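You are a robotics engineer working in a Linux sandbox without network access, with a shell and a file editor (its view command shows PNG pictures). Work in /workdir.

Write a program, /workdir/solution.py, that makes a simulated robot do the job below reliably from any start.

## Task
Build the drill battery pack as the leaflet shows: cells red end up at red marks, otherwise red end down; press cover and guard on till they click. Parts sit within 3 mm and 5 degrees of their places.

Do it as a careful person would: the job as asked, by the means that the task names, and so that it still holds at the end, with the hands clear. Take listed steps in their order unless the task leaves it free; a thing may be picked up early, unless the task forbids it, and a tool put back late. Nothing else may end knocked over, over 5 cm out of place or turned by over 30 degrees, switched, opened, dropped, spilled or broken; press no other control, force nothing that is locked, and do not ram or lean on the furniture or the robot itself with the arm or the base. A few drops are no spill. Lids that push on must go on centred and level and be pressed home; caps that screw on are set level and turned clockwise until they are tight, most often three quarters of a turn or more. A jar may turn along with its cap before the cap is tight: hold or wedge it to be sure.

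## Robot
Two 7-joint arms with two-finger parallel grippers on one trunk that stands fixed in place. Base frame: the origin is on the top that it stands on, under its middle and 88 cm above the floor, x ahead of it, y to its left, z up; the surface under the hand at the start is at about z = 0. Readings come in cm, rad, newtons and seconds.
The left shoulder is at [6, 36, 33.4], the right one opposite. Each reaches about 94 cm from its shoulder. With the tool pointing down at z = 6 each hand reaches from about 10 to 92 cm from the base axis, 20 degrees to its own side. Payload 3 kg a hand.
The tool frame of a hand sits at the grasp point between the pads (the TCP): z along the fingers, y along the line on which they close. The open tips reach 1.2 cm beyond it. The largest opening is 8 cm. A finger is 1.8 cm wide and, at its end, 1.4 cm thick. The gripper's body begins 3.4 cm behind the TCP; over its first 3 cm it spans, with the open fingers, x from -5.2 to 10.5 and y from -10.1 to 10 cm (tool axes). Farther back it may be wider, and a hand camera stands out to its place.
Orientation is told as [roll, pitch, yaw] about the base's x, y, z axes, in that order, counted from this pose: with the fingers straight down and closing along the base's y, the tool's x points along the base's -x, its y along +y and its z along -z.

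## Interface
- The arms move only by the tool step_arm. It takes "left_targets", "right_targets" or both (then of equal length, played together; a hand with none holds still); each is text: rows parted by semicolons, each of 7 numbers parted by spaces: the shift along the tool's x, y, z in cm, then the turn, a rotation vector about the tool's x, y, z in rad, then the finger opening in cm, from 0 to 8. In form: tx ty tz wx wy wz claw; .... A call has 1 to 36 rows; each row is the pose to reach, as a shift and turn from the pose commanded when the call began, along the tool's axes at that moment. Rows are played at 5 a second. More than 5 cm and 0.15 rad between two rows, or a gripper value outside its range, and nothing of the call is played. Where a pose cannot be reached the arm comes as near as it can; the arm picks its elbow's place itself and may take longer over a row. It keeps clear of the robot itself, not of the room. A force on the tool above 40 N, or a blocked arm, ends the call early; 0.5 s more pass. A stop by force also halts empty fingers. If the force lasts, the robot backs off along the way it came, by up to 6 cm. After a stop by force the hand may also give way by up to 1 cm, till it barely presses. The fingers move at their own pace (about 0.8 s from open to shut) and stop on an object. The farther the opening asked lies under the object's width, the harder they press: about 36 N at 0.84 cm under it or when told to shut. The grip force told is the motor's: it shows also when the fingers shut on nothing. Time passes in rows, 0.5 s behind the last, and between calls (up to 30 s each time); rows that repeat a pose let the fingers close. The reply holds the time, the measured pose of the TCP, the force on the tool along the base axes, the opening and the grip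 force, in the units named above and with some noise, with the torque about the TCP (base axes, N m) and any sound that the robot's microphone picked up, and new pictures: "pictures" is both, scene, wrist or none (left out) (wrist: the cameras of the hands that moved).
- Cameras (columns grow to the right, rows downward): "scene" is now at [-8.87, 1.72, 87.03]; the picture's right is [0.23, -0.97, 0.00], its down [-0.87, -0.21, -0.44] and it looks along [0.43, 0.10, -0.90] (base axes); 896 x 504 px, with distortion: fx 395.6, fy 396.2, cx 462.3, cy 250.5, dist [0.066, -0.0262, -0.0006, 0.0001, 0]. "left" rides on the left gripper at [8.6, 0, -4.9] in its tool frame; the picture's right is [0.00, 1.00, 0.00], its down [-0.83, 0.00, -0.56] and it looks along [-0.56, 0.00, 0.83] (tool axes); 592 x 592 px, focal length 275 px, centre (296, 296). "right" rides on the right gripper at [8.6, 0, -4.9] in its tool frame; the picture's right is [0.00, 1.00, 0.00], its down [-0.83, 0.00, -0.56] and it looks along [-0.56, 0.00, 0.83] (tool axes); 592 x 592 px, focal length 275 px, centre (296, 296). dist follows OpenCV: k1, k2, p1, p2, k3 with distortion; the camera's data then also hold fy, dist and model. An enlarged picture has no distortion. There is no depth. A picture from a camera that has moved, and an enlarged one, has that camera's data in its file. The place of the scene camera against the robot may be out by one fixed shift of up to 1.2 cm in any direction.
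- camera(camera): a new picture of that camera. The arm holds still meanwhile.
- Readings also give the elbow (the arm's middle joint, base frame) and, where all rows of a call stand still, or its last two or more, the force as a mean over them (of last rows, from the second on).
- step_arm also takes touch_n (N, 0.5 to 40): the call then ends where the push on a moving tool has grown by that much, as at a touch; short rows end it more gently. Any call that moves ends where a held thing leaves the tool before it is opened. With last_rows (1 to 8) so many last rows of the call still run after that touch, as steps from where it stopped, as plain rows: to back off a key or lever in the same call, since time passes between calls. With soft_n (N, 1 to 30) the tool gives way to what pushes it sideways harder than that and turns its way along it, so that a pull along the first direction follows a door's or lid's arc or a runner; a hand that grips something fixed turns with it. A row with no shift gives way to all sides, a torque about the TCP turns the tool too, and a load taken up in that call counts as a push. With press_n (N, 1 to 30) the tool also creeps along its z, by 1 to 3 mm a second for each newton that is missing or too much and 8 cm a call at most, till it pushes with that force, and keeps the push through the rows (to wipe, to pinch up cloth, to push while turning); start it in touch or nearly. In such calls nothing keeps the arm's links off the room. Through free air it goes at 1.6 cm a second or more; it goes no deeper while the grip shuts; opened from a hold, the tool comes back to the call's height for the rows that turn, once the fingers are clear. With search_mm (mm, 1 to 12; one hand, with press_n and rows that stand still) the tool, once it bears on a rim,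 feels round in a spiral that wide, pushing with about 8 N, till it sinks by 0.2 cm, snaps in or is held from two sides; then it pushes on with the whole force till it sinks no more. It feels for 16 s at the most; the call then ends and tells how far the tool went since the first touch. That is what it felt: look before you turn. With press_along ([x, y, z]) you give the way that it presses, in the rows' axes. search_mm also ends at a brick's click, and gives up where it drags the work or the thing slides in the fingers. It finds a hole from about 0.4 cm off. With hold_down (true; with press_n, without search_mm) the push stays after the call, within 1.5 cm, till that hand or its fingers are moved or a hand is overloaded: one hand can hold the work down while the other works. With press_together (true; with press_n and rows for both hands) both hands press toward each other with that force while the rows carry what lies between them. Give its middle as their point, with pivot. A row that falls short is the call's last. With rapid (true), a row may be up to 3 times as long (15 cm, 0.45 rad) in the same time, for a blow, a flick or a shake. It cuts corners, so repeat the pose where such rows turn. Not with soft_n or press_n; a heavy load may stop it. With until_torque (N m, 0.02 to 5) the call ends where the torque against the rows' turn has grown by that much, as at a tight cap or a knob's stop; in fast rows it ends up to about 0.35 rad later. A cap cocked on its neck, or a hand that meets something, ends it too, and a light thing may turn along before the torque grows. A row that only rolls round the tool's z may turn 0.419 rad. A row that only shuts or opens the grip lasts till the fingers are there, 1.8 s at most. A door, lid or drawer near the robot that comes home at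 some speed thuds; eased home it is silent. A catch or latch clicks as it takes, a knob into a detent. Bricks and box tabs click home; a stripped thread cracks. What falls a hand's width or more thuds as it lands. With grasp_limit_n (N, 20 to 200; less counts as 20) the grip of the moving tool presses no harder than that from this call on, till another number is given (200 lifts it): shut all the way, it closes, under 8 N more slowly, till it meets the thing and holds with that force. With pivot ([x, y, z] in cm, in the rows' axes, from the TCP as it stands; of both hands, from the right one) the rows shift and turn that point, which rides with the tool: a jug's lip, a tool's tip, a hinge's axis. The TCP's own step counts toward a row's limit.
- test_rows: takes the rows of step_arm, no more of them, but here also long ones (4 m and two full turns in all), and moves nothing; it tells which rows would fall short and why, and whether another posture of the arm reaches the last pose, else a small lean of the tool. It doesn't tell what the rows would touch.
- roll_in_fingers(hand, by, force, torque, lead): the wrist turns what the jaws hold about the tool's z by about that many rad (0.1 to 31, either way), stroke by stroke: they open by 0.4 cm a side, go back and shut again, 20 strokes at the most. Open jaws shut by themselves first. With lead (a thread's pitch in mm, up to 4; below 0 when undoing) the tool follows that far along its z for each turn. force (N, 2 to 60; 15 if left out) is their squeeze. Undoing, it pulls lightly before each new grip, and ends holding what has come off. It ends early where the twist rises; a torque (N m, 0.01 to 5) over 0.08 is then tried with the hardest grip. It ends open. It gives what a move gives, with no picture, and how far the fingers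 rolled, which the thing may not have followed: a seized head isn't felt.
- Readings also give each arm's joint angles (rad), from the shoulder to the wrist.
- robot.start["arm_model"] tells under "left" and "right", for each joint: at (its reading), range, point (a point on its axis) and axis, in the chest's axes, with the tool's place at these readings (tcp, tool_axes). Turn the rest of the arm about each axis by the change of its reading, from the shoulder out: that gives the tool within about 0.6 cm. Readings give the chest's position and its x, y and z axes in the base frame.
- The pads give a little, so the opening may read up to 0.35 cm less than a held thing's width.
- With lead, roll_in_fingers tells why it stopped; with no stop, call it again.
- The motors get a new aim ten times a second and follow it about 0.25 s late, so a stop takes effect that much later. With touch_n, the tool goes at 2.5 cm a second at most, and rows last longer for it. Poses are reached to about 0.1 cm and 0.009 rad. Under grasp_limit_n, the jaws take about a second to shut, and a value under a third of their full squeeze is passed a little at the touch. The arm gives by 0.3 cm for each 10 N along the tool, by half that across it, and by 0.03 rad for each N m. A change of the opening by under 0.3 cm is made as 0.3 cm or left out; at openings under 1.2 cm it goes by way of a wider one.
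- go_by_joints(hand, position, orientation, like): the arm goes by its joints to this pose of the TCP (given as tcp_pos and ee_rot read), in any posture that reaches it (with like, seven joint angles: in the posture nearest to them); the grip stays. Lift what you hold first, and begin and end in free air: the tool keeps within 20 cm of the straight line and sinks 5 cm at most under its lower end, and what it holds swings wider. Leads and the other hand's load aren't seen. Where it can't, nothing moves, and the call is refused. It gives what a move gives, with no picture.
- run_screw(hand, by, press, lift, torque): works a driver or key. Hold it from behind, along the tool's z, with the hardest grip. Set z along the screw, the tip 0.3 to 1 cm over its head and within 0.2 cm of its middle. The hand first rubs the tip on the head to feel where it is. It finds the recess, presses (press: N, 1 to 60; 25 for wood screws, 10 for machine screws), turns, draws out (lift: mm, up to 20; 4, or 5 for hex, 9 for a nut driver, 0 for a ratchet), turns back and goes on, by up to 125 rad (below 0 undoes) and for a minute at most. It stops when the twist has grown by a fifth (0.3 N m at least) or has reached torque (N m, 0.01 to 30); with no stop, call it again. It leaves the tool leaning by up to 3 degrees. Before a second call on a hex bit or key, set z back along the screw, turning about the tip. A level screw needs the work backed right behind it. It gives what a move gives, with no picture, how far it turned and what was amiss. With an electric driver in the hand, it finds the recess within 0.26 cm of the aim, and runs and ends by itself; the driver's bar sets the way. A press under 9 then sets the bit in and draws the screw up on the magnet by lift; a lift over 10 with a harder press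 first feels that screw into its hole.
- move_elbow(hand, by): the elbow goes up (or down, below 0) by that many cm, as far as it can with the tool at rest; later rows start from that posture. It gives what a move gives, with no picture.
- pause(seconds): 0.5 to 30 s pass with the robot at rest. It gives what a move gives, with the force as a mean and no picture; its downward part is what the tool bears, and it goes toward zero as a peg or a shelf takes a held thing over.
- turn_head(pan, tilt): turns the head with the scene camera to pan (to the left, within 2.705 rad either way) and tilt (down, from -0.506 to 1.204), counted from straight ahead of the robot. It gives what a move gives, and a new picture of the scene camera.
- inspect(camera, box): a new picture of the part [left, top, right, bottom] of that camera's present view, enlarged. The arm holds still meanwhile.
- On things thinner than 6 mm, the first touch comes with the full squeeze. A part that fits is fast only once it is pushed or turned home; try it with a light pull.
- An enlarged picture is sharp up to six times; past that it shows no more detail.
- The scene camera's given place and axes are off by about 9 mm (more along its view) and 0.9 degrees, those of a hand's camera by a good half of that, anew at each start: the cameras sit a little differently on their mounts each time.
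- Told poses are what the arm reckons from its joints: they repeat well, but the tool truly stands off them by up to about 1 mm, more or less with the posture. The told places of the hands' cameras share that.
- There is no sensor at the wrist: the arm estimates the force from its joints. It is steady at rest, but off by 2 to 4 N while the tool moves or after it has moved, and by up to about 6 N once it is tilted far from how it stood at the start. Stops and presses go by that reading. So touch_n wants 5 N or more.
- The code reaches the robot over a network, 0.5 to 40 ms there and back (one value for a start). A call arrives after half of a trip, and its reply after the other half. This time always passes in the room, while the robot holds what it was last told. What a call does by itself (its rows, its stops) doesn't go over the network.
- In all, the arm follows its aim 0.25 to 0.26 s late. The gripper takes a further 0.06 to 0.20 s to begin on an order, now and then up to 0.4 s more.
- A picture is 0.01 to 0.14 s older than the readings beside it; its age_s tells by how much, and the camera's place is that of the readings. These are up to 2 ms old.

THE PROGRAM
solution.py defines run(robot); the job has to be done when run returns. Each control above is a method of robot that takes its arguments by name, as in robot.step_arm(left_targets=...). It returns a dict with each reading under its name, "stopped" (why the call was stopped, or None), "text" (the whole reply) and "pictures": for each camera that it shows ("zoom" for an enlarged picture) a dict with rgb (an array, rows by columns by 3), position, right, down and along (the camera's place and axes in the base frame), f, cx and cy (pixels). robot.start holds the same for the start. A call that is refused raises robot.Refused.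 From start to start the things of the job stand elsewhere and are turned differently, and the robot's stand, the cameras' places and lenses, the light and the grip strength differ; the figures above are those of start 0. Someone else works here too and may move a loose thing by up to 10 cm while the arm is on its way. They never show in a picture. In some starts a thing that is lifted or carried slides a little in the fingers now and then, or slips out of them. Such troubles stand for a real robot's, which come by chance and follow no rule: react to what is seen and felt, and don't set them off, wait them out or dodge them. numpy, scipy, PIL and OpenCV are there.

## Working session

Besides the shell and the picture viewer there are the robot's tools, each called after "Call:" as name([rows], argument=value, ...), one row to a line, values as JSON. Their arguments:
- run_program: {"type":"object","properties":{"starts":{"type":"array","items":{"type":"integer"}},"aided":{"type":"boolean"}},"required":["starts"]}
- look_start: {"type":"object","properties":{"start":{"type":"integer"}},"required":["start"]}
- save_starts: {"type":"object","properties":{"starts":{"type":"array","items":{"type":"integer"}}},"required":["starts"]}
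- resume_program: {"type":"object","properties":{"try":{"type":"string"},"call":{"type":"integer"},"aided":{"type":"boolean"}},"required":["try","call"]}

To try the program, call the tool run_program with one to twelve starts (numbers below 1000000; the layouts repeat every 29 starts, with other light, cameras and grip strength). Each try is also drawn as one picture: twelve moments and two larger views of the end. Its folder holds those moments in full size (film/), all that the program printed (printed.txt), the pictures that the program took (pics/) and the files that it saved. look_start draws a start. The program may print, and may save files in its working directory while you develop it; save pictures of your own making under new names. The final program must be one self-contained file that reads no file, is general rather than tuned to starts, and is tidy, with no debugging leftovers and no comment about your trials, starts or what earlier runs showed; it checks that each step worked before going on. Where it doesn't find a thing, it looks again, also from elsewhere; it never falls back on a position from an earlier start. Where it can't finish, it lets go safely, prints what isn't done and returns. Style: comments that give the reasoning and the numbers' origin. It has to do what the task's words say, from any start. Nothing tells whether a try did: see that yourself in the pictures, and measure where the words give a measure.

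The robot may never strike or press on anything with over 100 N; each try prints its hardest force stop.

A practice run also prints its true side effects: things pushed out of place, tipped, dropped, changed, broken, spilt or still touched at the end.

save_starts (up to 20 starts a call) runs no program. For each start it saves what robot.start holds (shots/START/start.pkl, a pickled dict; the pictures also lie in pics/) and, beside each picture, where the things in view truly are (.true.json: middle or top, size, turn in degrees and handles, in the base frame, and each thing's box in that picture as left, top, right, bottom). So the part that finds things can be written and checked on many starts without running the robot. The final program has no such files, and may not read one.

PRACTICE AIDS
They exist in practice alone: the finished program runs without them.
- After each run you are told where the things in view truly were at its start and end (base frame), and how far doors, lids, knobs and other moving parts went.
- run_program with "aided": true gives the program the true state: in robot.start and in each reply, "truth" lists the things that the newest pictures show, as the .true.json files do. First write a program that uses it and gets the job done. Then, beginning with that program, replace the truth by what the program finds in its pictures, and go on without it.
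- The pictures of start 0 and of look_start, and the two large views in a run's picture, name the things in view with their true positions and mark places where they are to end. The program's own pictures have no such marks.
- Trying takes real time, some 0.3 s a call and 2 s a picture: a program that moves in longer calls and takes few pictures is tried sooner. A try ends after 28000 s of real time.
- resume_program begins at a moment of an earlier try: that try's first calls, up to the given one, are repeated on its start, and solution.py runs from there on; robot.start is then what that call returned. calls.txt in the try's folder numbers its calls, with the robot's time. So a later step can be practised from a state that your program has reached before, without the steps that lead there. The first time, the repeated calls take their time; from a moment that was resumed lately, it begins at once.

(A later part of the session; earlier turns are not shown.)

```bash
cd /workdir && cat src/c_scene.py src/d_arm.py
```

```text
# ---------------------------------------------------------------- finding the parts

CORNER, EXTENT = np.array([4.0, -46.0]), np.array([60.0, 116.0])    # the stretch of bench that the arms work on
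COUNTS = {'cover': 1, 'plate': 1, 'guard': 1, 'cell': 10}


class Part:
    def __init__(self, kind, frame):
        self.kind, self.frame = kind, frame

    @property
    def upright(self):
        return abs(self.frame[2, 2]) > 0.97


def probes(kind, grow):
    """A few rings of points round a part's main body, this far outside its walls."""
    _, half, radius, low, high, _ = SHAPES[kind][0]
    heights = np.linspace(low + 0.2 * (high - low), high - 0.1, 2 if high - low < 2 else 3)
    return np.concatenate([rounded_box((0, 0), np.add(half, grow), max(radius + grow, 0), z, '', 0.6 * half[1])[0]
                           for z in heights])


def lays(kind):
    """The ways in which a part may rest, turned in steps; halfway up, they serve for bench and board."""
    if kind == 'cell':
        ways = [shift(z=CELL_HALF)] + [shift(z=CELL_R) @ turn(z=yaw) @ turn(y=PI / 2) for yaw in np.arange(0, PI, PI / 10)]
    else:
        ways = [turn(z=yaw) for yaw in (np.arange(0, PI / 2, PI / 10) if kind == 'guard' else np.arange(0, PI, PI / 30))]
    return [shift(z=BOARD_TOP / 2) @ way for way in ways]


def guesses(views, kind):
    """Poses, the best first, at which the part's inside has its colour in all views and its outside not."""
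    grain, rise = 0.3, 0.45
    shape = tuple(int(n) for n in EXTENT / grain)
    colour, top = SHAPES[kind][0][5], SHAPES[kind][0][4] - SHAPES[kind][0][3] + BOARD_TOP
    images = [np.dstack([view.layer(colour) * view.open_part(), view.open_part()]) for view in views]
    sums = np.array([sum(view.to_grid(image, CORNER, grain, shape, z) for view, image in zip(views, images))
                     for z in np.arange(0, top + rise, rise)])
    volume = sums[..., 0] / np.maximum(sums[..., 1], 2)     # one view alone proves nothing
    found = []
    for lay in lays(kind):
        middle = apply(lay, probes(kind, -0.3))[:, 2].mean()
        spots = np.argwhere(cv2.blur(volume[int(round(middle / rise))], (9, 9) if kind == 'plate' else (3, 3)) > 0.45)
        score = np.zeros(shape, np.float32)
        for grow, weight in ((-0.3, 1), (0.45, -0.6)):
            x, y, z = np.round(apply(lay, probes(kind, grow)) / (grain, grain, rise)).astype(int).T
            score[tuple(spots.T)] += weight * volume[np.clip(z, 0, len(volume) - 1), np.clip(spots[:, :1] + x, 0, shape[0] - 1),
                                                     np.clip(spots[:, 1:] + y, 0, shape[1] - 1)].mean(1)
        peaks = np.argwhere((score > 0.35) & (score == cv2.dilate(score, np.ones((7, 7)))))
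        found += [(score[tuple(peak)], shift(*(CORNER + peak * grain)) @ lay) for peak in peaks]
    return [frame for _, frame in sorted(found, key=lambda each: -each[0])]


def shown(views, points, colour):
    """The share of these points that have the colour, in the views that hold them."""
    values = [sample(view.layer(colour), view.project(points))[view.shows(view.project(points))] for view in views]
    return np.concatenate(values + [[0]]).mean()


def ring(radius, z):
    return rounded_box((0, 0), (radius, radius), radius, z, '')[0]


def redness(views, frame):
    """How red the end of a cell looks that its z points to."""
    return shown(views, apply(frame, ring(0.85, CELL_HALF - 0.3)), 'red')


def red_end_first(views, frame):
    """The cell's pose with z toward its red end. Of a standing cell only the upper end is sure to show."""
    other = frame @ turn(x=PI)
    return frame if redness(views, frame) > (0.4 if frame[2, 2] > 0.7 else redness(views, other)) else other


def bare_wood(view, on_board, bench, board):
    """Where a picture shows the bench or the board, given their hues. Shade and glare only scale a hue."""
    hue = view.hue()

    def like(reference, low, high):
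        scale = hue @ reference / (reference @ reference)
        return (scale > low) & (scale < high) & (np.linalg.norm(hue - scale[..., None] * reference, axis=2) < 0.06)

    return like(bench, 0.55, 1.5) | on_board & like(board, 0.7, 1.22)


class Scene:
    """What is known of the bench: the case, the loose parts, and a height map of all other things."""

    GRAIN, RISE, LEVELS = 0.15, 0.5, 36
    TALL = 33.0                                         # taken for what reaches the top level

    def __init__(self, case):
        self.case, self.parts = case, []
        self.packed = {}                                # the parts that are in the pack, by step
        self.shape = tuple(int(n) for n in EXTENT / self.GRAIN)
        self.places = CORNER + self.GRAIN * np.indices(self.shape).transpose(1, 2, 0)
        self.free = np.tile(self.inside(BOARD, self.places), (self.LEVELS, 1, 1))    # the board holds only the job
        self.hues, self.others = None, None

    def inside(self, fitting, places, margin=0.0):
        (x0, x1), (y0, y1), _ = fitting
        x, y = np.moveaxis((np.asarray(places)[..., :2] - self.case[:2, 3]) @ self.case[:2, :2], -1, 0)
        return (x > x0 - margin) & (x < x1 + margin) & (y > y0 - margin) & (y < y1 + margin)

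    def settle(self, views, kind, guess):
        """Fits a part from a rough guess. Returns the pose and the share of its outline that was found.

        The guess may be turned by a half or a quarter. Lying level is preferred to leaning.
        """
        views = [view for view in views if view.shows(view.project(guess[:3, 3]))]
        place, standing = guess[:3, 3], kind == 'cell' and abs(guess[2, 2]) > 0.7
        base = BOARD_TOP * self.inside(BOARD, place, 0.5)
        if kind != 'cell':
            levels = [shift(*place[:2], base) @ turn(z=heading(guess) + by) for by in (0, PI / 2 if kind == 'guard' else PI)]
        elif standing:
            levels = [red_end_first(views, shift(*place[:2], base + CELL_HALF))]
        else:
            along = turn(z=np.arctan2(guess[1, 2], guess[0, 2])) @ turn(y=PI / 2)
            levels = [red_end_first(views, shift(*place[:2], base + CELL_R) @ along)]
        floor = TRAY[2] + 0.3 if standing and self.inside(TRAY, place) else -9
        reaches = (0.7, 0.35, 0.2, 0.12)
        fits = [fit_part(views, kind, level, [0.5, 0.5, 0.03, 0.004, 0.004, 0.15], reaches, floor=floor) for level in levels]
        if not standing and max(share for _, share in fits) < 0.8:
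            leans = [turn(x, y) for x, y in ((0.3, 0), (-0.3, 0), (0, 0.3), (0, -0.3))] if kind == 'guard' else [np.eye(4)]
            for level, lean in product(levels, leans):
                start = shift(*place[:2], level[2, 3] - base + BOARD_TOP / 2) @ lean @ pose(axes=level[:3, :3])
                frame, share = fit_part(views, kind, start, [0.5, 0.5, 0.5, 0.15, 0.15, 0.15], reaches)
                fits.append((frame, share - 0.08))
        return max(fits, key=lambda fit: fit[1])

    def refit(self, view, part):
        """Fits a known part to one close view; what rests level keeps its height."""
        level = part.upright if part.kind == 'cell' else part.frame[2, 2] > 0.9998
        floor = TRAY[2] + 0.3 if part.kind == 'cell' and level and self.inside(TRAY, part.frame[:3, 3]) else -9
        spread = [0.4, 0.4, 0.03, 0.004, 0.004, 0.1] if level else [0.4, 0.4, 0.12, 0.04, 0.04, 0.1]
        return fit_part([view], part.kind, part.frame, spread, (0.6, 0.3, 0.15, 0.1), floor=floor)

    def find(self, views, kind, count):
        """Adds up to count parts of this kind that the views show."""
        tried = [part.frame[:3, 3] for part in self.parts if part.kind == kind]
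        for guess in guesses(views, kind):
            if count == 0 or len(tried) > 25:
                break
            if any(length(guess[:2, 3] - place[:2]) < 1.9 for place in tried):
                continue
            if self.inside(JIG, guess[:3, 3], -1):      # that is the pack itself
                continue
            if kind == 'cell' and shown(views, apply(guess, probes(kind, -0.3)), 'green') < 0.04:
                continue
            frame, share = self.settle(views, kind, guess)
            tried.append(guess[:3, 3])
            if kind == 'cell' and frame[2, 2] > -0.7 and redness(views, frame) < 0.3:
                continue
            if share > (0.45 if kind == 'cell' else 0.55):  # wrong guesses score about 0.3, right ones 0.8
                self.parts.append(Part(kind, frame))
                count -= 1

    def carve(self, views):
        """Marks as free all the air that a camera has looked through, onto bare wood or a known part."""
        board = apply(at_height(self.case, BOARD_TOP), block(*BOARD[:2], (0, 0), 1))
        around = apply(at_height(self.case, 0), block(*np.add(BOARD[:2], (-6, 6)), (0, 0), 1))
        if self.hues is None:                           # most of the board, and of the strip round it, is bare
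            self.hues = [np.median(np.concatenate([sample(view.hue(), view.project(spots))[view.shows(view.project(spots))]
                                                   for view in views]), axis=0)
                         for spots in (around[~self.inside(BOARD, around, 1)], board[~self.inside(TRAY, board)])]
        for view in views:
            clear = bare_wood(view, view.region(board) > 0, *self.hues)
            for part in self.parts:
                for prism in SHAPES[part.kind]:
                    clear |= (view.region(hull_points(prism, part.frame)) > 0) & (view.layer(prism[5]) > 0.3)
            # Specks and seams up to 4 px wide are no things.
            clear = cv2.morphologyEx(np.uint8(clear), cv2.MORPH_CLOSE, np.ones((5, 5))) * np.uint8(view.open_part())
            for level, free in enumerate(self.free):
                free |= view.to_grid(clear, CORNER, self.GRAIN, self.shape, (level + 0.5) * self.RISE) > 0
        filled = self.LEVELS - np.argmin(self.free[::-1], axis=0)
        heights = np.where(self.free.all(0), 0, np.where(self.free[-1], (filled + 0.5) * self.RISE, self.TALL))
        self.others = cv2.morphologyEx(np.float32(heights), cv2.MORPH_OPEN, np.ones((5, 5)))    # nor are needles


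@lru_cache(maxsize=None)
def skin(kind, gap):
    """Points all over a part's faces, about gap apart."""
    rings = []
    for x, half, radius, low, high, _ in SHAPES[kind]:
        walls = [(0, z) for z in np.linspace(low, high, int((high - low) / gap) + 2)]
        for inset, z in walls + list(product(np.arange(0, min(half), gap), (low, high))):
            rings.append(rounded_box((x, 0), np.subtract(half, inset), max(radius - inset, 0), z, '', gap)[0])
    return np.concatenate(rings)


def finger_points(opening):
    """Points on the pads and on the links that slant outward behind them, in the tool frame."""
    slant = block((-1, 1), (1.4, 1.4), (-3.4, -0.5), 0.7)
    slant[:, 1] -= 0.55 * (slant[:, 2] + 0.5)
    one = np.r_[block((-0.9, 0.9), (0, 1.4), (-0.9, TIP), 0.7), slant] + (0, opening / 2, 0)
    return np.r_[one, one * (1, -1, 1)]


# The rest of the hand, measured in the other hand's pictures: the body's underside and walls, the
# box on its back, the camera on its bracket, and the flange.
HAND_POINTS = np.concatenate(
    [block((-1.9, 1.9), (-10.1, 10.1), (-3.4, -3.4), 0.8)]
    + [block((x, x), (-10.1, 10.1), (z, z), 1.0) for half, z in ((2.4, -5), (3.2, -8), (3.2, -10)) for x in (-half, half)]
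    + [block((-5.2, -2), (-1.6, 1.6), (-4.4, -4.4), 0.8), block((-5.2, -5.2), (-1.6, 1.6), (-8, -4.4), 0.8),
       apply(pose(CAMERA_PLACE, CAMERA_AXES), block((-1.2, 1.2), (-1.2, 1.2), (-1.8, 0), 0.9)), block((3, 8), (0, 0), (-6, -6))]
    + [rounded_box((0, 0), (r, r), r, z, '', 1.5)[0] for r, z in ((4.5, -10.3), (8, -12.5), (8, -15))])


class Chart:
    """The heights of everything on the bench, widened by a few margins.

    Nothing counts as open underneath, so a pose that is clear can be reached straight from above.
    """

    MARGINS = (0.15, 0.3, 0.6, 1.2, 2.1)

    def __init__(self, scene, lifted=()):
        self.grain, heights = scene.GRAIN, scene.others.copy()
        for fitting in (BOARD, TRAY, JIG):
            heights = np.maximum(heights, np.float32(fitting[2] * scene.inside(fitting, scene.places)))
        self.shape = heights.shape
        for part in [Part('case', scene.case), *scene.packed.values(), *(part for part in scene.parts if part not in lifted)]:
            points = apply(part.frame, skin(part.kind, 0.1))
            np.maximum.at(heights.reshape(-1), self.index(points), np.float32(points[:, 2]))
        self.layers = []
        for more in np.diff(self.MARGINS, prepend=0):
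            size = 2 * int(round(more / self.grain)) + 1
            heights = cv2.dilate(heights, cv2.getStructuringElement(cv2.MORPH_ELLIPSE, (size, size)))
            self.layers.append(heights.reshape(-1))

    def index(self, points):
        cells = np.int32((points[..., :2] - CORNER) / self.grain + 0.5)
        return np.clip(cells[..., 0], 0, self.shape[0] - 1) * self.shape[1] + np.clip(cells[..., 1], 0, self.shape[1] - 1)

    def room(self, points, headroom=0.8):
        """How many of the margins each set of points keeps: sideways, and times headroom upward."""
        index = self.index(points)
        return sum((points[..., 2] - layer[index]).min(-1) > 0.1 + headroom * margin
                   for layer, margin in zip(self.layers, self.MARGINS))

# ---------------------------------------------------------------- the arms

LINK_SKIN = 6.5 * unit(block((-1, 1), (-1, 1), (-1, -0.01), 0.7))   # the links are about 13 cm thick


def spins(axis, angles):
    return Rotation.from_rotvec(np.outer(np.nan_to_num(angles), axis))


def angle_about(axis, start, end):
    """The angle about an axis from one direction to another."""
    return np.arctan2(np.cross(start, end) @ axis, (start * end).sum(-1) - (start @ axis) * (end @ axis))


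def two_turns(outer, inner, start, end, flip):
    """The angles about two square axes that bring start to end; flip picks one of two answers."""
    a, b = end @ outer, start @ inner
    c = flip * np.sqrt((end ** 2).sum(-1) - a ** 2 - b ** 2)
    halfway = a[..., None] * outer + np.asarray(b)[..., None] * inner + c[..., None] * np.cross(outer, inner)
    return angle_about(outer, halfway, end), angle_about(inner, start, halfway)


class Arm:
    """One arm: its kinematics, its moves and its camera."""

    def __init__(self, robot, side):
        self.robot, self.side, self.camera = robot, side, Camera()
        model = robot.start['arm_model'][side]
        chest = pose(robot.start['chest position'], np.array(robot.start['chest axes']).T)
        self.rest, (self.low, self.high) = np.array(model['at']), np.array(model['range']).T
        self.pivots, self.axes = apply(chest, model['point']), unit(np.array(model['axis']) @ chest[:3, :3].T)
        self.rest_tool = chest @ pose(model['tcp'], Rotation.from_matrix(np.array(model['tool_axes']).T).as_matrix())
        self.flange = apply(inverse(self.rest_tool), self.pivots[6])    # in the tool frame
        self.clicks = 0                                 # how many the microphone has heard in this arm's moves
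        self.note(robot.start)
        self.aim, self.grip = self.tool, 8.0
        self.load, self.hold = None, None               # the part in the fingers, and how they hold it
        self.case, self.parked = None, False            # the case's pose as this arm has measured it

    def note(self, reply):
        side = self.side
        self.tool = pose(reply[side + '_tcp_pos'], Rotation.from_euler('xyz', reply[side + '_ee_rot']).as_matrix() @ DOWN)
        self.joints, self.opening = np.array(reply[side + '_joint angles']), reply[side + '_opening']
        self.reply = reply
        self.clicks += any(line.startswith('heard') and ('snap' in line or 'click' in line) for line in reply['text'].split('\n'))

    # -- kinematics

    def forward(self, joints):
        """Tool poses, joint pivots and joint axes for a batch of postures."""
        count = len(joints)
        spin, move = np.tile(np.eye(3), (count, 1, 1)), np.zeros((count, 3))
        pivots, axes = np.zeros((count, 7, 3)), np.zeros((count, 7, 3))
        for k, (pivot, axis) in enumerate(zip(self.pivots, self.axes)):
            pivots[:, k], axes[:, k] = spin @ pivot + move, spin @ axis
            spin = spin @ Rotation.from_rotvec(np.outer(joints[:, k] - self.rest[k], axis)).as_matrix()
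            move = pivots[:, k] - spin @ pivot
        tools = np.tile(np.eye(4), (count, 1, 1))
        tools[:, :3, :3], tools[:, :3, 3] = spin @ self.rest_tool[:3, :3], spin @ self.rest_tool[:3, 3] + move
        return tools, pivots, axes

    def postures(self, goal):
        """All postures that reach a pose, in closed form, for every 0.04 rad of the last joint.

        Axes 1 to 3 meet in the shoulder and axes 5 and 6 in the wrist. So the distance between
        the two gives joint 4, the shoulder's bearing from the hand gives 5 and 6, and the turn
        that is left gives 1 to 3.
        """
        axes, (shoulder, elbow, wrist, flange) = self.axes, self.pivots[[0, 3, 4, 6]]
        change = goal @ inverse(self.rest_tool)
        q7 = np.tile(np.arange(self.low[6], self.high[6], 0.04) - self.rest[6], 4)
        flips = np.repeat([[1, 1], [1, -1], [-1, 1], [-1, -1]], len(q7) // 4, axis=0).T
        seen = spins(axes[6], q7).apply(apply(inverse(change), shoulder) - flange) + flange - wrist
        upper, lower = shoulder - elbow, wrist - elbow
        with np.errstate(invalid='ignore'):             # NaN marks what is out of reach
            bend = np.arccos((upper @ upper + lower @ lower - (seen ** 2).sum(1)) / (2 * length(upper) * length(lower)))
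            now = angle_about(axes[3], upper, lower) % (2 * PI)
            q4 = 2 * PI - bend - now
            q5, q6 = two_turns(axes[4], axes[5], seen, spins(axes[3], -q4).apply(upper) - lower, flips[0])
            left = Rotation.from_matrix(change[:3, :3]) * (
                spins(axes[3], q4) * spins(axes[4], q5) * spins(axes[5], q6) * spins(axes[6], q7)).inv()
            q1, q2 = two_turns(axes[0], axes[1], axes[2], left.apply(axes[2]), flips[1])
            q3 = angle_about(axes[2], axes[1], ((spins(axes[0], q1) * spins(axes[1], q2)).inv() * left).apply(axes[1]))
            joints = (np.c_[q1, q2, q3, q4, q5, q6, q7] + self.rest - self.low) % (2 * PI) + self.low
            return joints[((joints > self.low + 0.04) & (joints < self.high - 0.04)).all(1)]

    def strain(self, joints):
        """How far postures are from easy ones.

        Easy means elbow up, not stretched out, and 0.3 rad of room to every stop, for closer to
        a stop the arm starts to swing its elbow on its own.
        """
        _, q2, q3, q4, q5, _, _ = joints.T
        crowded = np.maximum(0.3 - np.minimum(self.high - joints, joints - self.low), 0)
        return ((1.5 * np.sin(q2) * np.sin(q3)) ** 2 + (0.8 * q3) ** 2 + (0.4 * q5) ** 2
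                + (5 * np.maximum(1.1 - q4, 0)) ** 2 + ((8 * crowded) ** 2).sum(-1))

    def posture(self, goal, near=None):
        """The easiest posture for a pose, or the one nearest to a given one; None if there is none."""
        choice = self.postures(goal)
        if not len(choice):
            return None
        return choice[np.argmin(self.strain(choice) + (0 if near is None else 3 * ((choice - near) ** 2).sum(1)))]

    def link_points(self, joints):
        """Points under and beside the wrist and the forearm, for a batch of postures."""
        _, pivots, axes = self.forward(joints)
        elbow, wrist, flange = pivots[:, 3], pivots[:, 4], pivots[:, 6]
        middles = [flange, wrist, wrist + 6 * axes[:, 5], wrist - 6 * axes[:, 5]] + [wrist + k * (elbow - wrist) for k in (0.25, 0.5)]
        return (np.stack(middles, 1)[:, :, None] + LINK_SKIN).reshape(len(joints), -1, 3)

    # -- moves

    def rows(self, goals, pace, hold=0):
        """Rows along straight lines through the goals, pace cm a row at most."""
        poses, last = [], self.aim
        for goal in goals:
            way = between(last, goal)
            count = max(1, int(np.ceil(max(length(way[:3]) / pace, length(way[3:]) / 0.13))))
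            poses += [last @ step(way * (k + 1) / count) for k in range(count)]
            last = goal
        return poses + [last] * hold

    def text(self, poses):
        return {self.side + '_targets': ';'.join(' '.join('%.4f' % v for v in (*between(self.aim, row), self.grip))
                                                 for row in poses)}

    def can_glide(self, *goals):
        return 'fall short' not in self.robot.test_rows(**self.text(goals))['text']

    def glide(self, *goals, pace=3.0, hold=0, **options):
        """Straight moves. Returns whether the tool got there without a stop."""
        poses = self.rows(goals, pace, hold)
        for first in range(0, len(poses), 36):
            part = poses[first:first + 36]
            self.note(self.robot.step_arm(**self.text(part), **options))
            arrived = not self.reply['stopped'] and 'out of reach' not in self.reply['text']
            # Rows count from the commanded pose, which is only known while the tool follows it.
            lag = between(part[-1], self.tool)
            self.aim = part[-1] if arrived and length(lag[:3]) < 0.2 and length(lag[3:]) < 0.015 else self.tool
            if not arrived:
                return False
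        return True

    def push(self, force, rows, **options):
        """Presses straight down for so many rows."""
        self.note(self.robot.step_arm(**self.text([self.aim] * rows), press_n=force,
                                      press_along=(-self.aim[2, :3]).tolist(), **options))
        self.aim = self.tool

        self.grip = opening
        self.glide(self.aim, hold=1)

    def swing(self, goal, joints):
        """A move by joints. Returns whether the tool got there, or None if the robot refused the move."""
        axes = goal[:3, :3] @ DOWN
        yaw = heading(axes)
        level = turn(z=-yaw)[:3, :3] @ axes
        angles = np.arctan2(-level[1, 2], level[1, 1]), np.arctan2(-level[2, 0], level[0, 0]), yaw
        try:
            self.note(self.robot.go_by_joints(hand=self.side, position=goal[:3, 3].tolist(), like=joints.tolist(),
                                              orientation=[float(angle) for angle in angles]))
        except self.robot.Refused:
            return None
        arrived = length(between(goal, self.tool)[:3]) < 0.3 and not self.reply['stopped']
        self.aim = goal if arrived else self.tool
        return arrived

    def look(self, points=None):
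        """A picture: the whole view, or enlarged to just hold these points."""
        if points is None:
            picture = self.robot.camera(camera=self.side)['pictures'][self.side]
        else:
            whole = self.robot.start['pictures'][self.side]
            size = whole['rgb'].shape[0]
            spots = View(whole, self.tool, self.opening, self.camera).project(points)
            half = int(np.clip(np.ptp(spots, axis=0).max() / 2 + 5, size / 8, size / 2))
            x, y = np.clip((spots.min(0) + spots.max(0)) / 2, half, size - half).astype(int).tolist()
            picture = self.robot.inspect(camera=self.side, box=[x - half, y - half, x + half, y + half])['pictures']['zoom']
        return self.view(picture)

    def view(self, picture):
        # The camera's told axes have more digits than the tool's, so they give the tool's turn.
        axes = Rotation.from_matrix(np.array([picture['right'], picture['down'], picture['along']]).T).as_matrix()
        return View(picture, pose(self.tool[:3, 3], axes @ CAMERA_AXES.T), self.opening, self.camera)
```

```bash
cd /workdir && cat src/e_plan.py src/dev_hooks.py
```

```text
# ---------------------------------------------------------------- planning

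# A way to hold a part: its pose in the tool frame, its width between the pads, how much wider the
# fingers open to take it, and a cost.
Hold = namedtuple('Hold', 'frame width gap cost')
# A pose of one arm for taking or leaving a part.
Stand = namedtuple('Stand', 'cost arm hold tool joints')
NOWHERE = Stand(np.inf, None, None, None, None)

CELL_GRIP = 2.2                     # room for the fingertips along a cell: half its length, and less than stands out of a pocket
WIDE, NARROW = 1.4, 0.6             # gaps; with the narrow one a finger fits between the two rows of cells
# Costs for keeping none, one, two, ... of the chart's margins.
FINGER_COSTS = np.array([np.inf, 1.5, 0.6, 0.1, 0, 0])
HAND_COSTS = np.array([np.inf, 6, 3, 1, 0.3, 0])
HANDOVER_COST, WORST_COST = 2.5, 16


def tip_depth(pitch):
    """How far the fingertips' lowest edge lies under the TCP, with 0.25 to spare."""
    return TIP * np.cos(pitch) + 0.9 * abs(np.sin(pitch)) + 0.25


def cell_hold(red_free, lean=0.0, offset=0.0, grip=CELL_GRIP):
    """A cell held by one end; the other end leans this far from the tool's z, away from the camera."""
    frame = turn(y=-lean) @ shift(offset, 0, CELL_HALF - grip + tip_depth(lean)) @ turn(x=0 if red_free else PI)
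    return Hold(frame, 2 * CELL_R, WIDE, 0.0)


def holds(part):
    """The ways to hold a part as it lies. Leaning gains reach and room; a deep grip outlasts a slide."""
    if part.kind == 'cell' and part.upright:
        ways = [cell_hold(part.frame[2, 2] < 0, lean)._replace(cost=4 * lean ** 2 + 2 * (lean < 0))
                for lean in (0, 0.25, -0.2, 0.45, 0.65)]
    elif part.kind == 'cell':
        ways = [cell_hold(red_free, PI / 2 - pitch, tip_depth(pitch) - CELL_R + rise, grip)
                ._replace(cost=2 * pitch ** 2 + 4 * rise + 2 * (CELL_GRIP - grip))
                for pitch, rise, grip, red_free in product((0, 0.15, 0.25, 0.33, 0.42, 0.6, 0.8), (0, 0.3), (CELL_GRIP, 1.6), (False, True))]
    else:
        x, half, _, low, high, _ = SHAPES[part.kind][-1]    # the tower, the chimney or the guard itself
        rises = (0, 0.35, 0.6) if part.kind == 'guard' else (0,)
        ways = [Hold(inverse(tool_pose((x, 0, max(high - 2, low + tip_depth(pitch)) + rise), quarter * PI / 2, pitch)),
                     2 * half[1 - quarter % 2], WIDE, 4 * pitch ** 2 + 4 * rise)
                for pitch, rise, quarter in product((0, 0.25, -0.25, 0.45, -0.45, 0.65), rises, range(4))]
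    return ways + [way._replace(gap=NARROW, cost=way.cost + 3) for way in ways]


def spun(frame, count):
    return [frame @ turn(z=2 * PI * k / count) for k in range(count)]


def alike(part):
    """The poses in which a part looks as it does now, as far as a grip from above can use them."""
    if part.kind != 'cell':
        return [part.frame]
    if part.upright:
        return spun(part.frame, 24)
    down = np.arctan2(-part.frame[2, 1], -part.frame[2, 0])
    return [part.frame @ turn(z=down + roll) for roll in (0, 0.08, -0.08)]


def best_stand(arm, hold, frames, opening, chart, limit=WORST_COST, avoid=()):
    """The cheapest clear and reachable pose with the held part at one of the frames.

    Room is quick to look up and postures are slow to find, so the search goes in the order of
    room and ends where no later pose can gain 0.4 on the best one.
    """
    tools = np.reshape(frames, (-1, 4, 4)) @ inverse(hold.frame)
    span = np.linalg.norm(apply_all(tools, arm.flange[None])[:, 0] - arm.pivots[0], axis=1)
    tools, span = tools[(span < 81) & (tools[:, 2, 2] < 0.9)], span[(span < 81) & (tools[:, 2, 2] < 0.9)]
    if not len(tools):
        return NOWHERE
    costs = (FINGER_COSTS[chart.room(apply_all(tools, finger_points(opening)), 0)]
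             + HAND_COSTS[chart.room(apply_all(tools, HAND_POINTS))]
             + 4 * np.maximum(tools[:, 2, 2], 0)                                # pointing up, the wrist hangs low
             + 0.1 * (1 - tools[:, :3, 0] @ arm.aim[:3, 0]))                    # a short turn is quicker
    for side, tried in avoid:
        costs += 6 * (side == arm.side) * (np.linalg.norm((tools - tried) * (5, 5, 5, 1), axis=(1, 2)) < 2.5)
    best = NOWHERE
    for k in np.argsort(costs + 0.01 * abs(span - 50)):
        if costs[k] + 0.4 > min(best.cost, limit):
            break
        joints = arm.posture(tools[k])
        if joints is None or not chart.room(arm.link_points(joints[None]))[0]:
            continue
        # Close to the shoulder, the way straight up can be harder on the arm than the pose itself.
        line = [joints]
        for rise in (7, 16, 25) if span[k] < 35 else ():
            line.append(None if line[-1] is None else arm.posture(shift(z=rise) @ tools[k], line[-1]))
        cost = costs[k] + (np.inf if line[-1] is None else arm.strain(np.array(line)).max())
        if cost < min(best.cost, limit):
            best = Stand(cost, arm, hold, tools[k], joints)
    return best


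def other_end(hold):
    """How the second hand holds a cell that it has taken by the free end."""
    return cell_hold(hold.frame[:3, 2] @ hold.frame[:3, 3] < 0)


def best_route(arms, scene, parts, goals, avoid):
    """The cheapest way to bring one of the parts to one of the goals, as (part, pick, place).

    If the two stands are of different arms, the part is a cell and changes hands in between.
    """
    chart, best, limit = Chart(scene), None, WORST_COST
    places = {}

    def place_for(arm, hold):
        key = arm.side, hold.frame.round(3).tobytes()
        if key not in places:
            places[key] = best_stand(arm, hold, goals, hold.width + NARROW / 2, chart)
        return places[key]

    parts = sorted(parts, key=lambda part: length(part.frame[:2, 3] - scene.case[:2, 3]))
    options = [(hold.cost + extra, part, hold, giver, taker) for part in parts for hold in holds(part)
               for giver, taker in product(arms, arms) for extra in [HANDOVER_COST * (giver is not taker)]
               if giver is taker or part.kind == 'cell']
    for cost, part, hold, giver, taker in sorted(options, key=lambda option: option[0]):
        if cost + 0.4 > limit:
            break
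        place = place_for(taker, hold if giver is taker else other_end(hold))
        cost += place.cost
        if cost + 0.4 < limit:
            pick = best_stand(giver, hold, alike(part), hold.width + hold.gap, chart, limit - cost, avoid)
            if pick.arm:
                best, limit = (part, pick, place), cost + pick.cost
    return best


def meetings(giver, taker, chart):
    """Pairs of stands, the easiest first, at which the taker has the free end of the giver's cell."""
    hold = other_end(giver.hold)
    body = cKDTree(apply(inverse(giver.hold.frame), HAND_POINTS))
    rolls = [roll for roll in (0, PI)                   # the fingers stay parallel and the hands 1.5 cm apart
             if body.query(apply(turn(z=roll) @ inverse(hold.frame), HAND_POINTS))[0].min() > 1.5]
    # The cell's free end points across to the taker's side, midway between the two arms.
    across = np.sign(taker.pivots[0, 1]) * np.sign(giver.hold.frame[:3, 2] @ giver.hold.frame[:3, 3])
    found = []
    for slope, slant, (x, z) in product((0, 0.5, -0.5), (0, 0.5, -0.5), ((38, 30), (34, 32))):
        if sum(give.cost + take.cost < 2.5 for give, take in found) > 3:
            break
        for frame in spun(shift(x, 0, z) @ turn(z=slant) @ turn(x=slope - across * PI / 2), 8):
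            give = best_stand(giver, giver.hold, [frame], 4, chart, 5)
            if give.arm:
                take = best_stand(taker, hold, [frame @ turn(z=roll) for roll in rolls], 4, chart, 5)
                if take.arm:
                    found.append((give, take))
    return sorted(found, key=lambda pair: pair[0].cost + pair[1].cost)


def free_spots(scene, part, count=3):
    """Poses for a part on level wood with room all round, near the middle of both arms' reach."""
    chart = Chart(scene, [part])
    grid = apply(at_height(scene.case, 0), block((-34, 34), (-6, 20), (0, 0), 1.5))
    axes = turn(z=heading(scene.case))
    half = np.add(SHAPES[part.kind][0][1], 0.5 if part.kind in ('plate', 'cover') else 1.3)
    plan = grid[:, None] + apply(axes, block((-half[0], half[0]), (-half[1], half[1]), (0.3, 0.3), 0.8))
    on_board = scene.inside(BOARD, plan)
    grid[:, 2] = BOARD_TOP * on_board.any(1)
    plan[..., 2] += grid[:, 2:]
    room = chart.room(plan, 0) * (on_board.all(1) == on_board.any(1))
    order = np.argsort(np.linalg.norm(grid[:, :2] - (38, 10), axis=1) - 4 * room)
    spots = []
    for spot in grid[order][room[order] > 1]:
        if len(spots) < count and all(length(spot - other) > 5 for other in spots):
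            spots.append(spot)
    if part.kind == 'cell':
        return [frame for spot in spots for end in (0, PI) for frame in spun(shift(*spot) @ shift(z=CELL_HALF) @ turn(x=end), 8)]
    return [frame for spot in spots for frame in spun(shift(*spot) @ axes, 4 if part.kind == 'guard' else 2)]


# ======== dev hooks
import pickle, time, traceback
np.set_printoptions(precision=3, suppress=True, linewidth=200)
LOG = open('log.txt', 'w')
def log(*a): print(*a, file=LOG, flush=True)
def pk(v): return (dict(rgb=v.raw, f=v.focal, cx=v.centre[0]+.5, cy=v.centre[1]+.5), v.tool, v.opening, v.camera.mount, v.camera.balance)
class Spy:
    def __init__(s, r): s.r, s.n, s.t, s.pics = r, 0, 0, 0
    def __getattr__(s, name):
        a = getattr(s.r, name)
        if name in ('start', 'Refused'): return a
        def f(**k):
            s.n += 1
            try: r = a(**k)
            except s.r.Refused as e:
                s.n -= 1; log('  %s REFUSED %s' % (name, str(e)[:100]), k.get('hand'), np.round(k.get('position', 0), 1), np.round(k.get('orientation', 0), 2), np.round(k.get('like', 0), 1)); raise
            s.t = r.get('time', s.t)
            odd = [l for l in r['text'].split('\n') if not l.startswith(('left_', 'right_', 'time', 'chest', 'head', 'truth', 'left joints allow', 'right joints allow', 'hardest', 'stops so far', 'every row'))]
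            if name in ('step_arm', 'go_by_joints'):
                h = k.get('hand') or ('left' if 'left_targets' in k else 'right')
                log('  #%d %.1f %s %s' % (s.n, s.t, name[:4], h[0]), np.round(r[h+'_tcp_pos'], 2), 'o%.2f' % r[h+'_opening'], 'F', r[h+'_contact_force'], 'q', np.round(r[h+'_joint angles'], 1), {x: y for x, y in k.items() if x.endswith(('_n', '_mm'))} or '', ' | '.join(odd)[:700 if 'press_n' in k else 200])
            elif name == 'test_rows' and odd: log('  #%d' % s.n, name, ' | '.join(odd)[:200])
            elif name != 'test_rows': log('  #%d %s' % (s.n, name))
            return r
        return f
def wrap(cls, name, before=None, after=None):
    old = getattr(cls, name)
    def f(s, *a, **k):
        if before: before(s, *a)
        r = old(s, *a, **k)
        if after: after(s, r, *a)
        return r
    setattr(cls, name, f)
def d_stand(s): return '%s c%.1f tilt%.2f yaw%.0f' % (s.arm.side[0], s.cost, np.arccos(np.clip(-s.tool[2, 2], -1, 1)), np.degrees(np.arctan2(-s.tool[1, 0], -s.tool[0, 0])))
def dump(job):
    st = dict(arms=[dict(mount=a.camera.mount, balance=a.camera.balance, case=a.case, parked=a.parked) for a in job.arms], red_up=job.red_up, hues=job.scene.hues, others=job.scene.others,
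              parts=[(p.kind, p.frame) for p in job.scene.parts], done={k: (p.kind, p.frame) for k, p in job.scene.packed.items()}, free=np.packbits(job.scene.free))
    pickle.dump(st, open('state%03d.pkl' % job.robot.n, 'wb'))
wrap(Job, 'do', lambda s, step: (log('STEP', step, 'after call', s.robot.n, 'cpu %.0f' % time.process_time()), dump(s) if step in ((-2, 1), 'plate', 'cover', 'guard') else 0))
wrap(Job, 'fetch', lambda s, part, pick, place: log(' route', part.kind, part.frame[:3, 3], part.frame[:3, 2].round(2), d_stand(pick), '->', d_stand(place)))
wrap(Job, 'find_parts', lambda s, views, known: pickle.dump([pk(v) for v in views], open('views%03d.pkl' % s.robot.n, 'wb')), lambda s, r, views, known: log(' found', r, [(p.kind[:2], *p.frame[:2, 3].round(1).tolist(), round(float(p.frame[2, 2]), 2)) for p in s.scene.parts]))
wrap(Job, 'calibrate', None, lambda s, r, arm: log(' cal', arm.side, arm.case[:3, 3], heading(arm.case), between(pose(CAMERA_PLACE, CAMERA_AXES), arm.camera.mount)))
wrap(Scene, 'refit', None, lambda s, r, view, part: log('  refit %.2f' % r[1], r[0][:3, 3]-part.frame[:3, 3], between(part.frame, r[0])[3:]))
_fit = fit_part
LAST = {}
def fit_part(views, kind, *a, **k):
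    r = _fit(views, kind, *a, **k); LAST['share'] = max(LAST.get('share', 0), r[1]); LAST['n'] = LAST.get('n', 0)+1; LAST['view'] = views[-1]; return r
def _held_before(s, viewer, holder): LAST.update(hold=holder.hold.frame, share=0, n=0)
def _held(s, r, viewer, holder):
    log('  held %.2f (%d)' % (LAST['share'], LAST['n']), holder.hold.frame[:3, 3]-LAST['hold'][:3, 3], Rotation.from_matrix(holder.hold.frame[:3, :3]@LAST['hold'][:3, :3].T).as_rotvec())
    if holder.load.kind != 'cell' or LAST['share'] < .75: pickle.dump((pk(LAST['view']), holder.load.kind, holder.tool@holder.hold.frame), open('held%03d.pkl' % s.robot.n, 'wb'))
wrap(Job, 'find_held', _held_before, _held)
wrap(Job, 'lower', None, lambda s, r, arm, tool: log('  lowered %.2f' % r, between(tool, arm.tool)))
wrap(Arm, 'push', None, lambda s, r, *a: log('  pushed', r, 'part z %.2f' % ((s.tool@s.hold.frame)[2, 3]-s.case[2, 3]), s.reply[s.side+'_torque']))
_shown = shown
def _cc(s):
    def shown2(*a):
        r = _shown(*a); LAST['cc'].append(round(float(r), 2)); return r
    LAST['cc'] = []; globals()['shown'] = shown2
def _cc2(s, r): globals()['shown'] = _shown; log('  cells', LAST['cc'], len(r))
wrap(Job, 'check_cells', _cc, _cc2)
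_init = Trouble.__init__
def _tr(s, *a): log(' TROUBLE', *a); Exception.__init__(s, *a)
Trouble.__init__ = _tr
STATE = None
def restore(job, st):
    for a, e in zip(job.arms, st['arms']): a.camera.mount, a.camera.balance, a.case, a.parked = e['mount'], e['balance'], e['case'], e['parked']
    sc = job.scene = Scene(job.right.case); job.red_up = st['red_up']; sc.hues, sc.others = st['hues'], st['others']
    sc.free = np.unpackbits(st['free'])[:sc.free.size].reshape(sc.free.shape).astype(bool)
    sc.parts = [Part(*p) for p in st['parts']]; sc.packed = {k: Part(*p) for k, p in st['done'].items()}
_run = run
def run(robot):
    try: _run(Spy(robot))
    except Exception: log(traceback.format_exc()); raise
    log('END cpu %.0f' % time.process_time())

def resumed(robot, start, state):
    full = pickle.load(open('/workdir/shots/%d/start.pkl' % (start % 29), 'rb'))
    log('start keys', [k for k in full if k not in robot.start], list(robot.start['pictures']))
    for k in full: robot.start.setdefault(k, full[k])
    robot.start['pictures'] = full['pictures']
    job = Job(Spy(robot)); restore(job, pickle.load(open('/workdir/runs/' + state, 'rb')))
    return job
```

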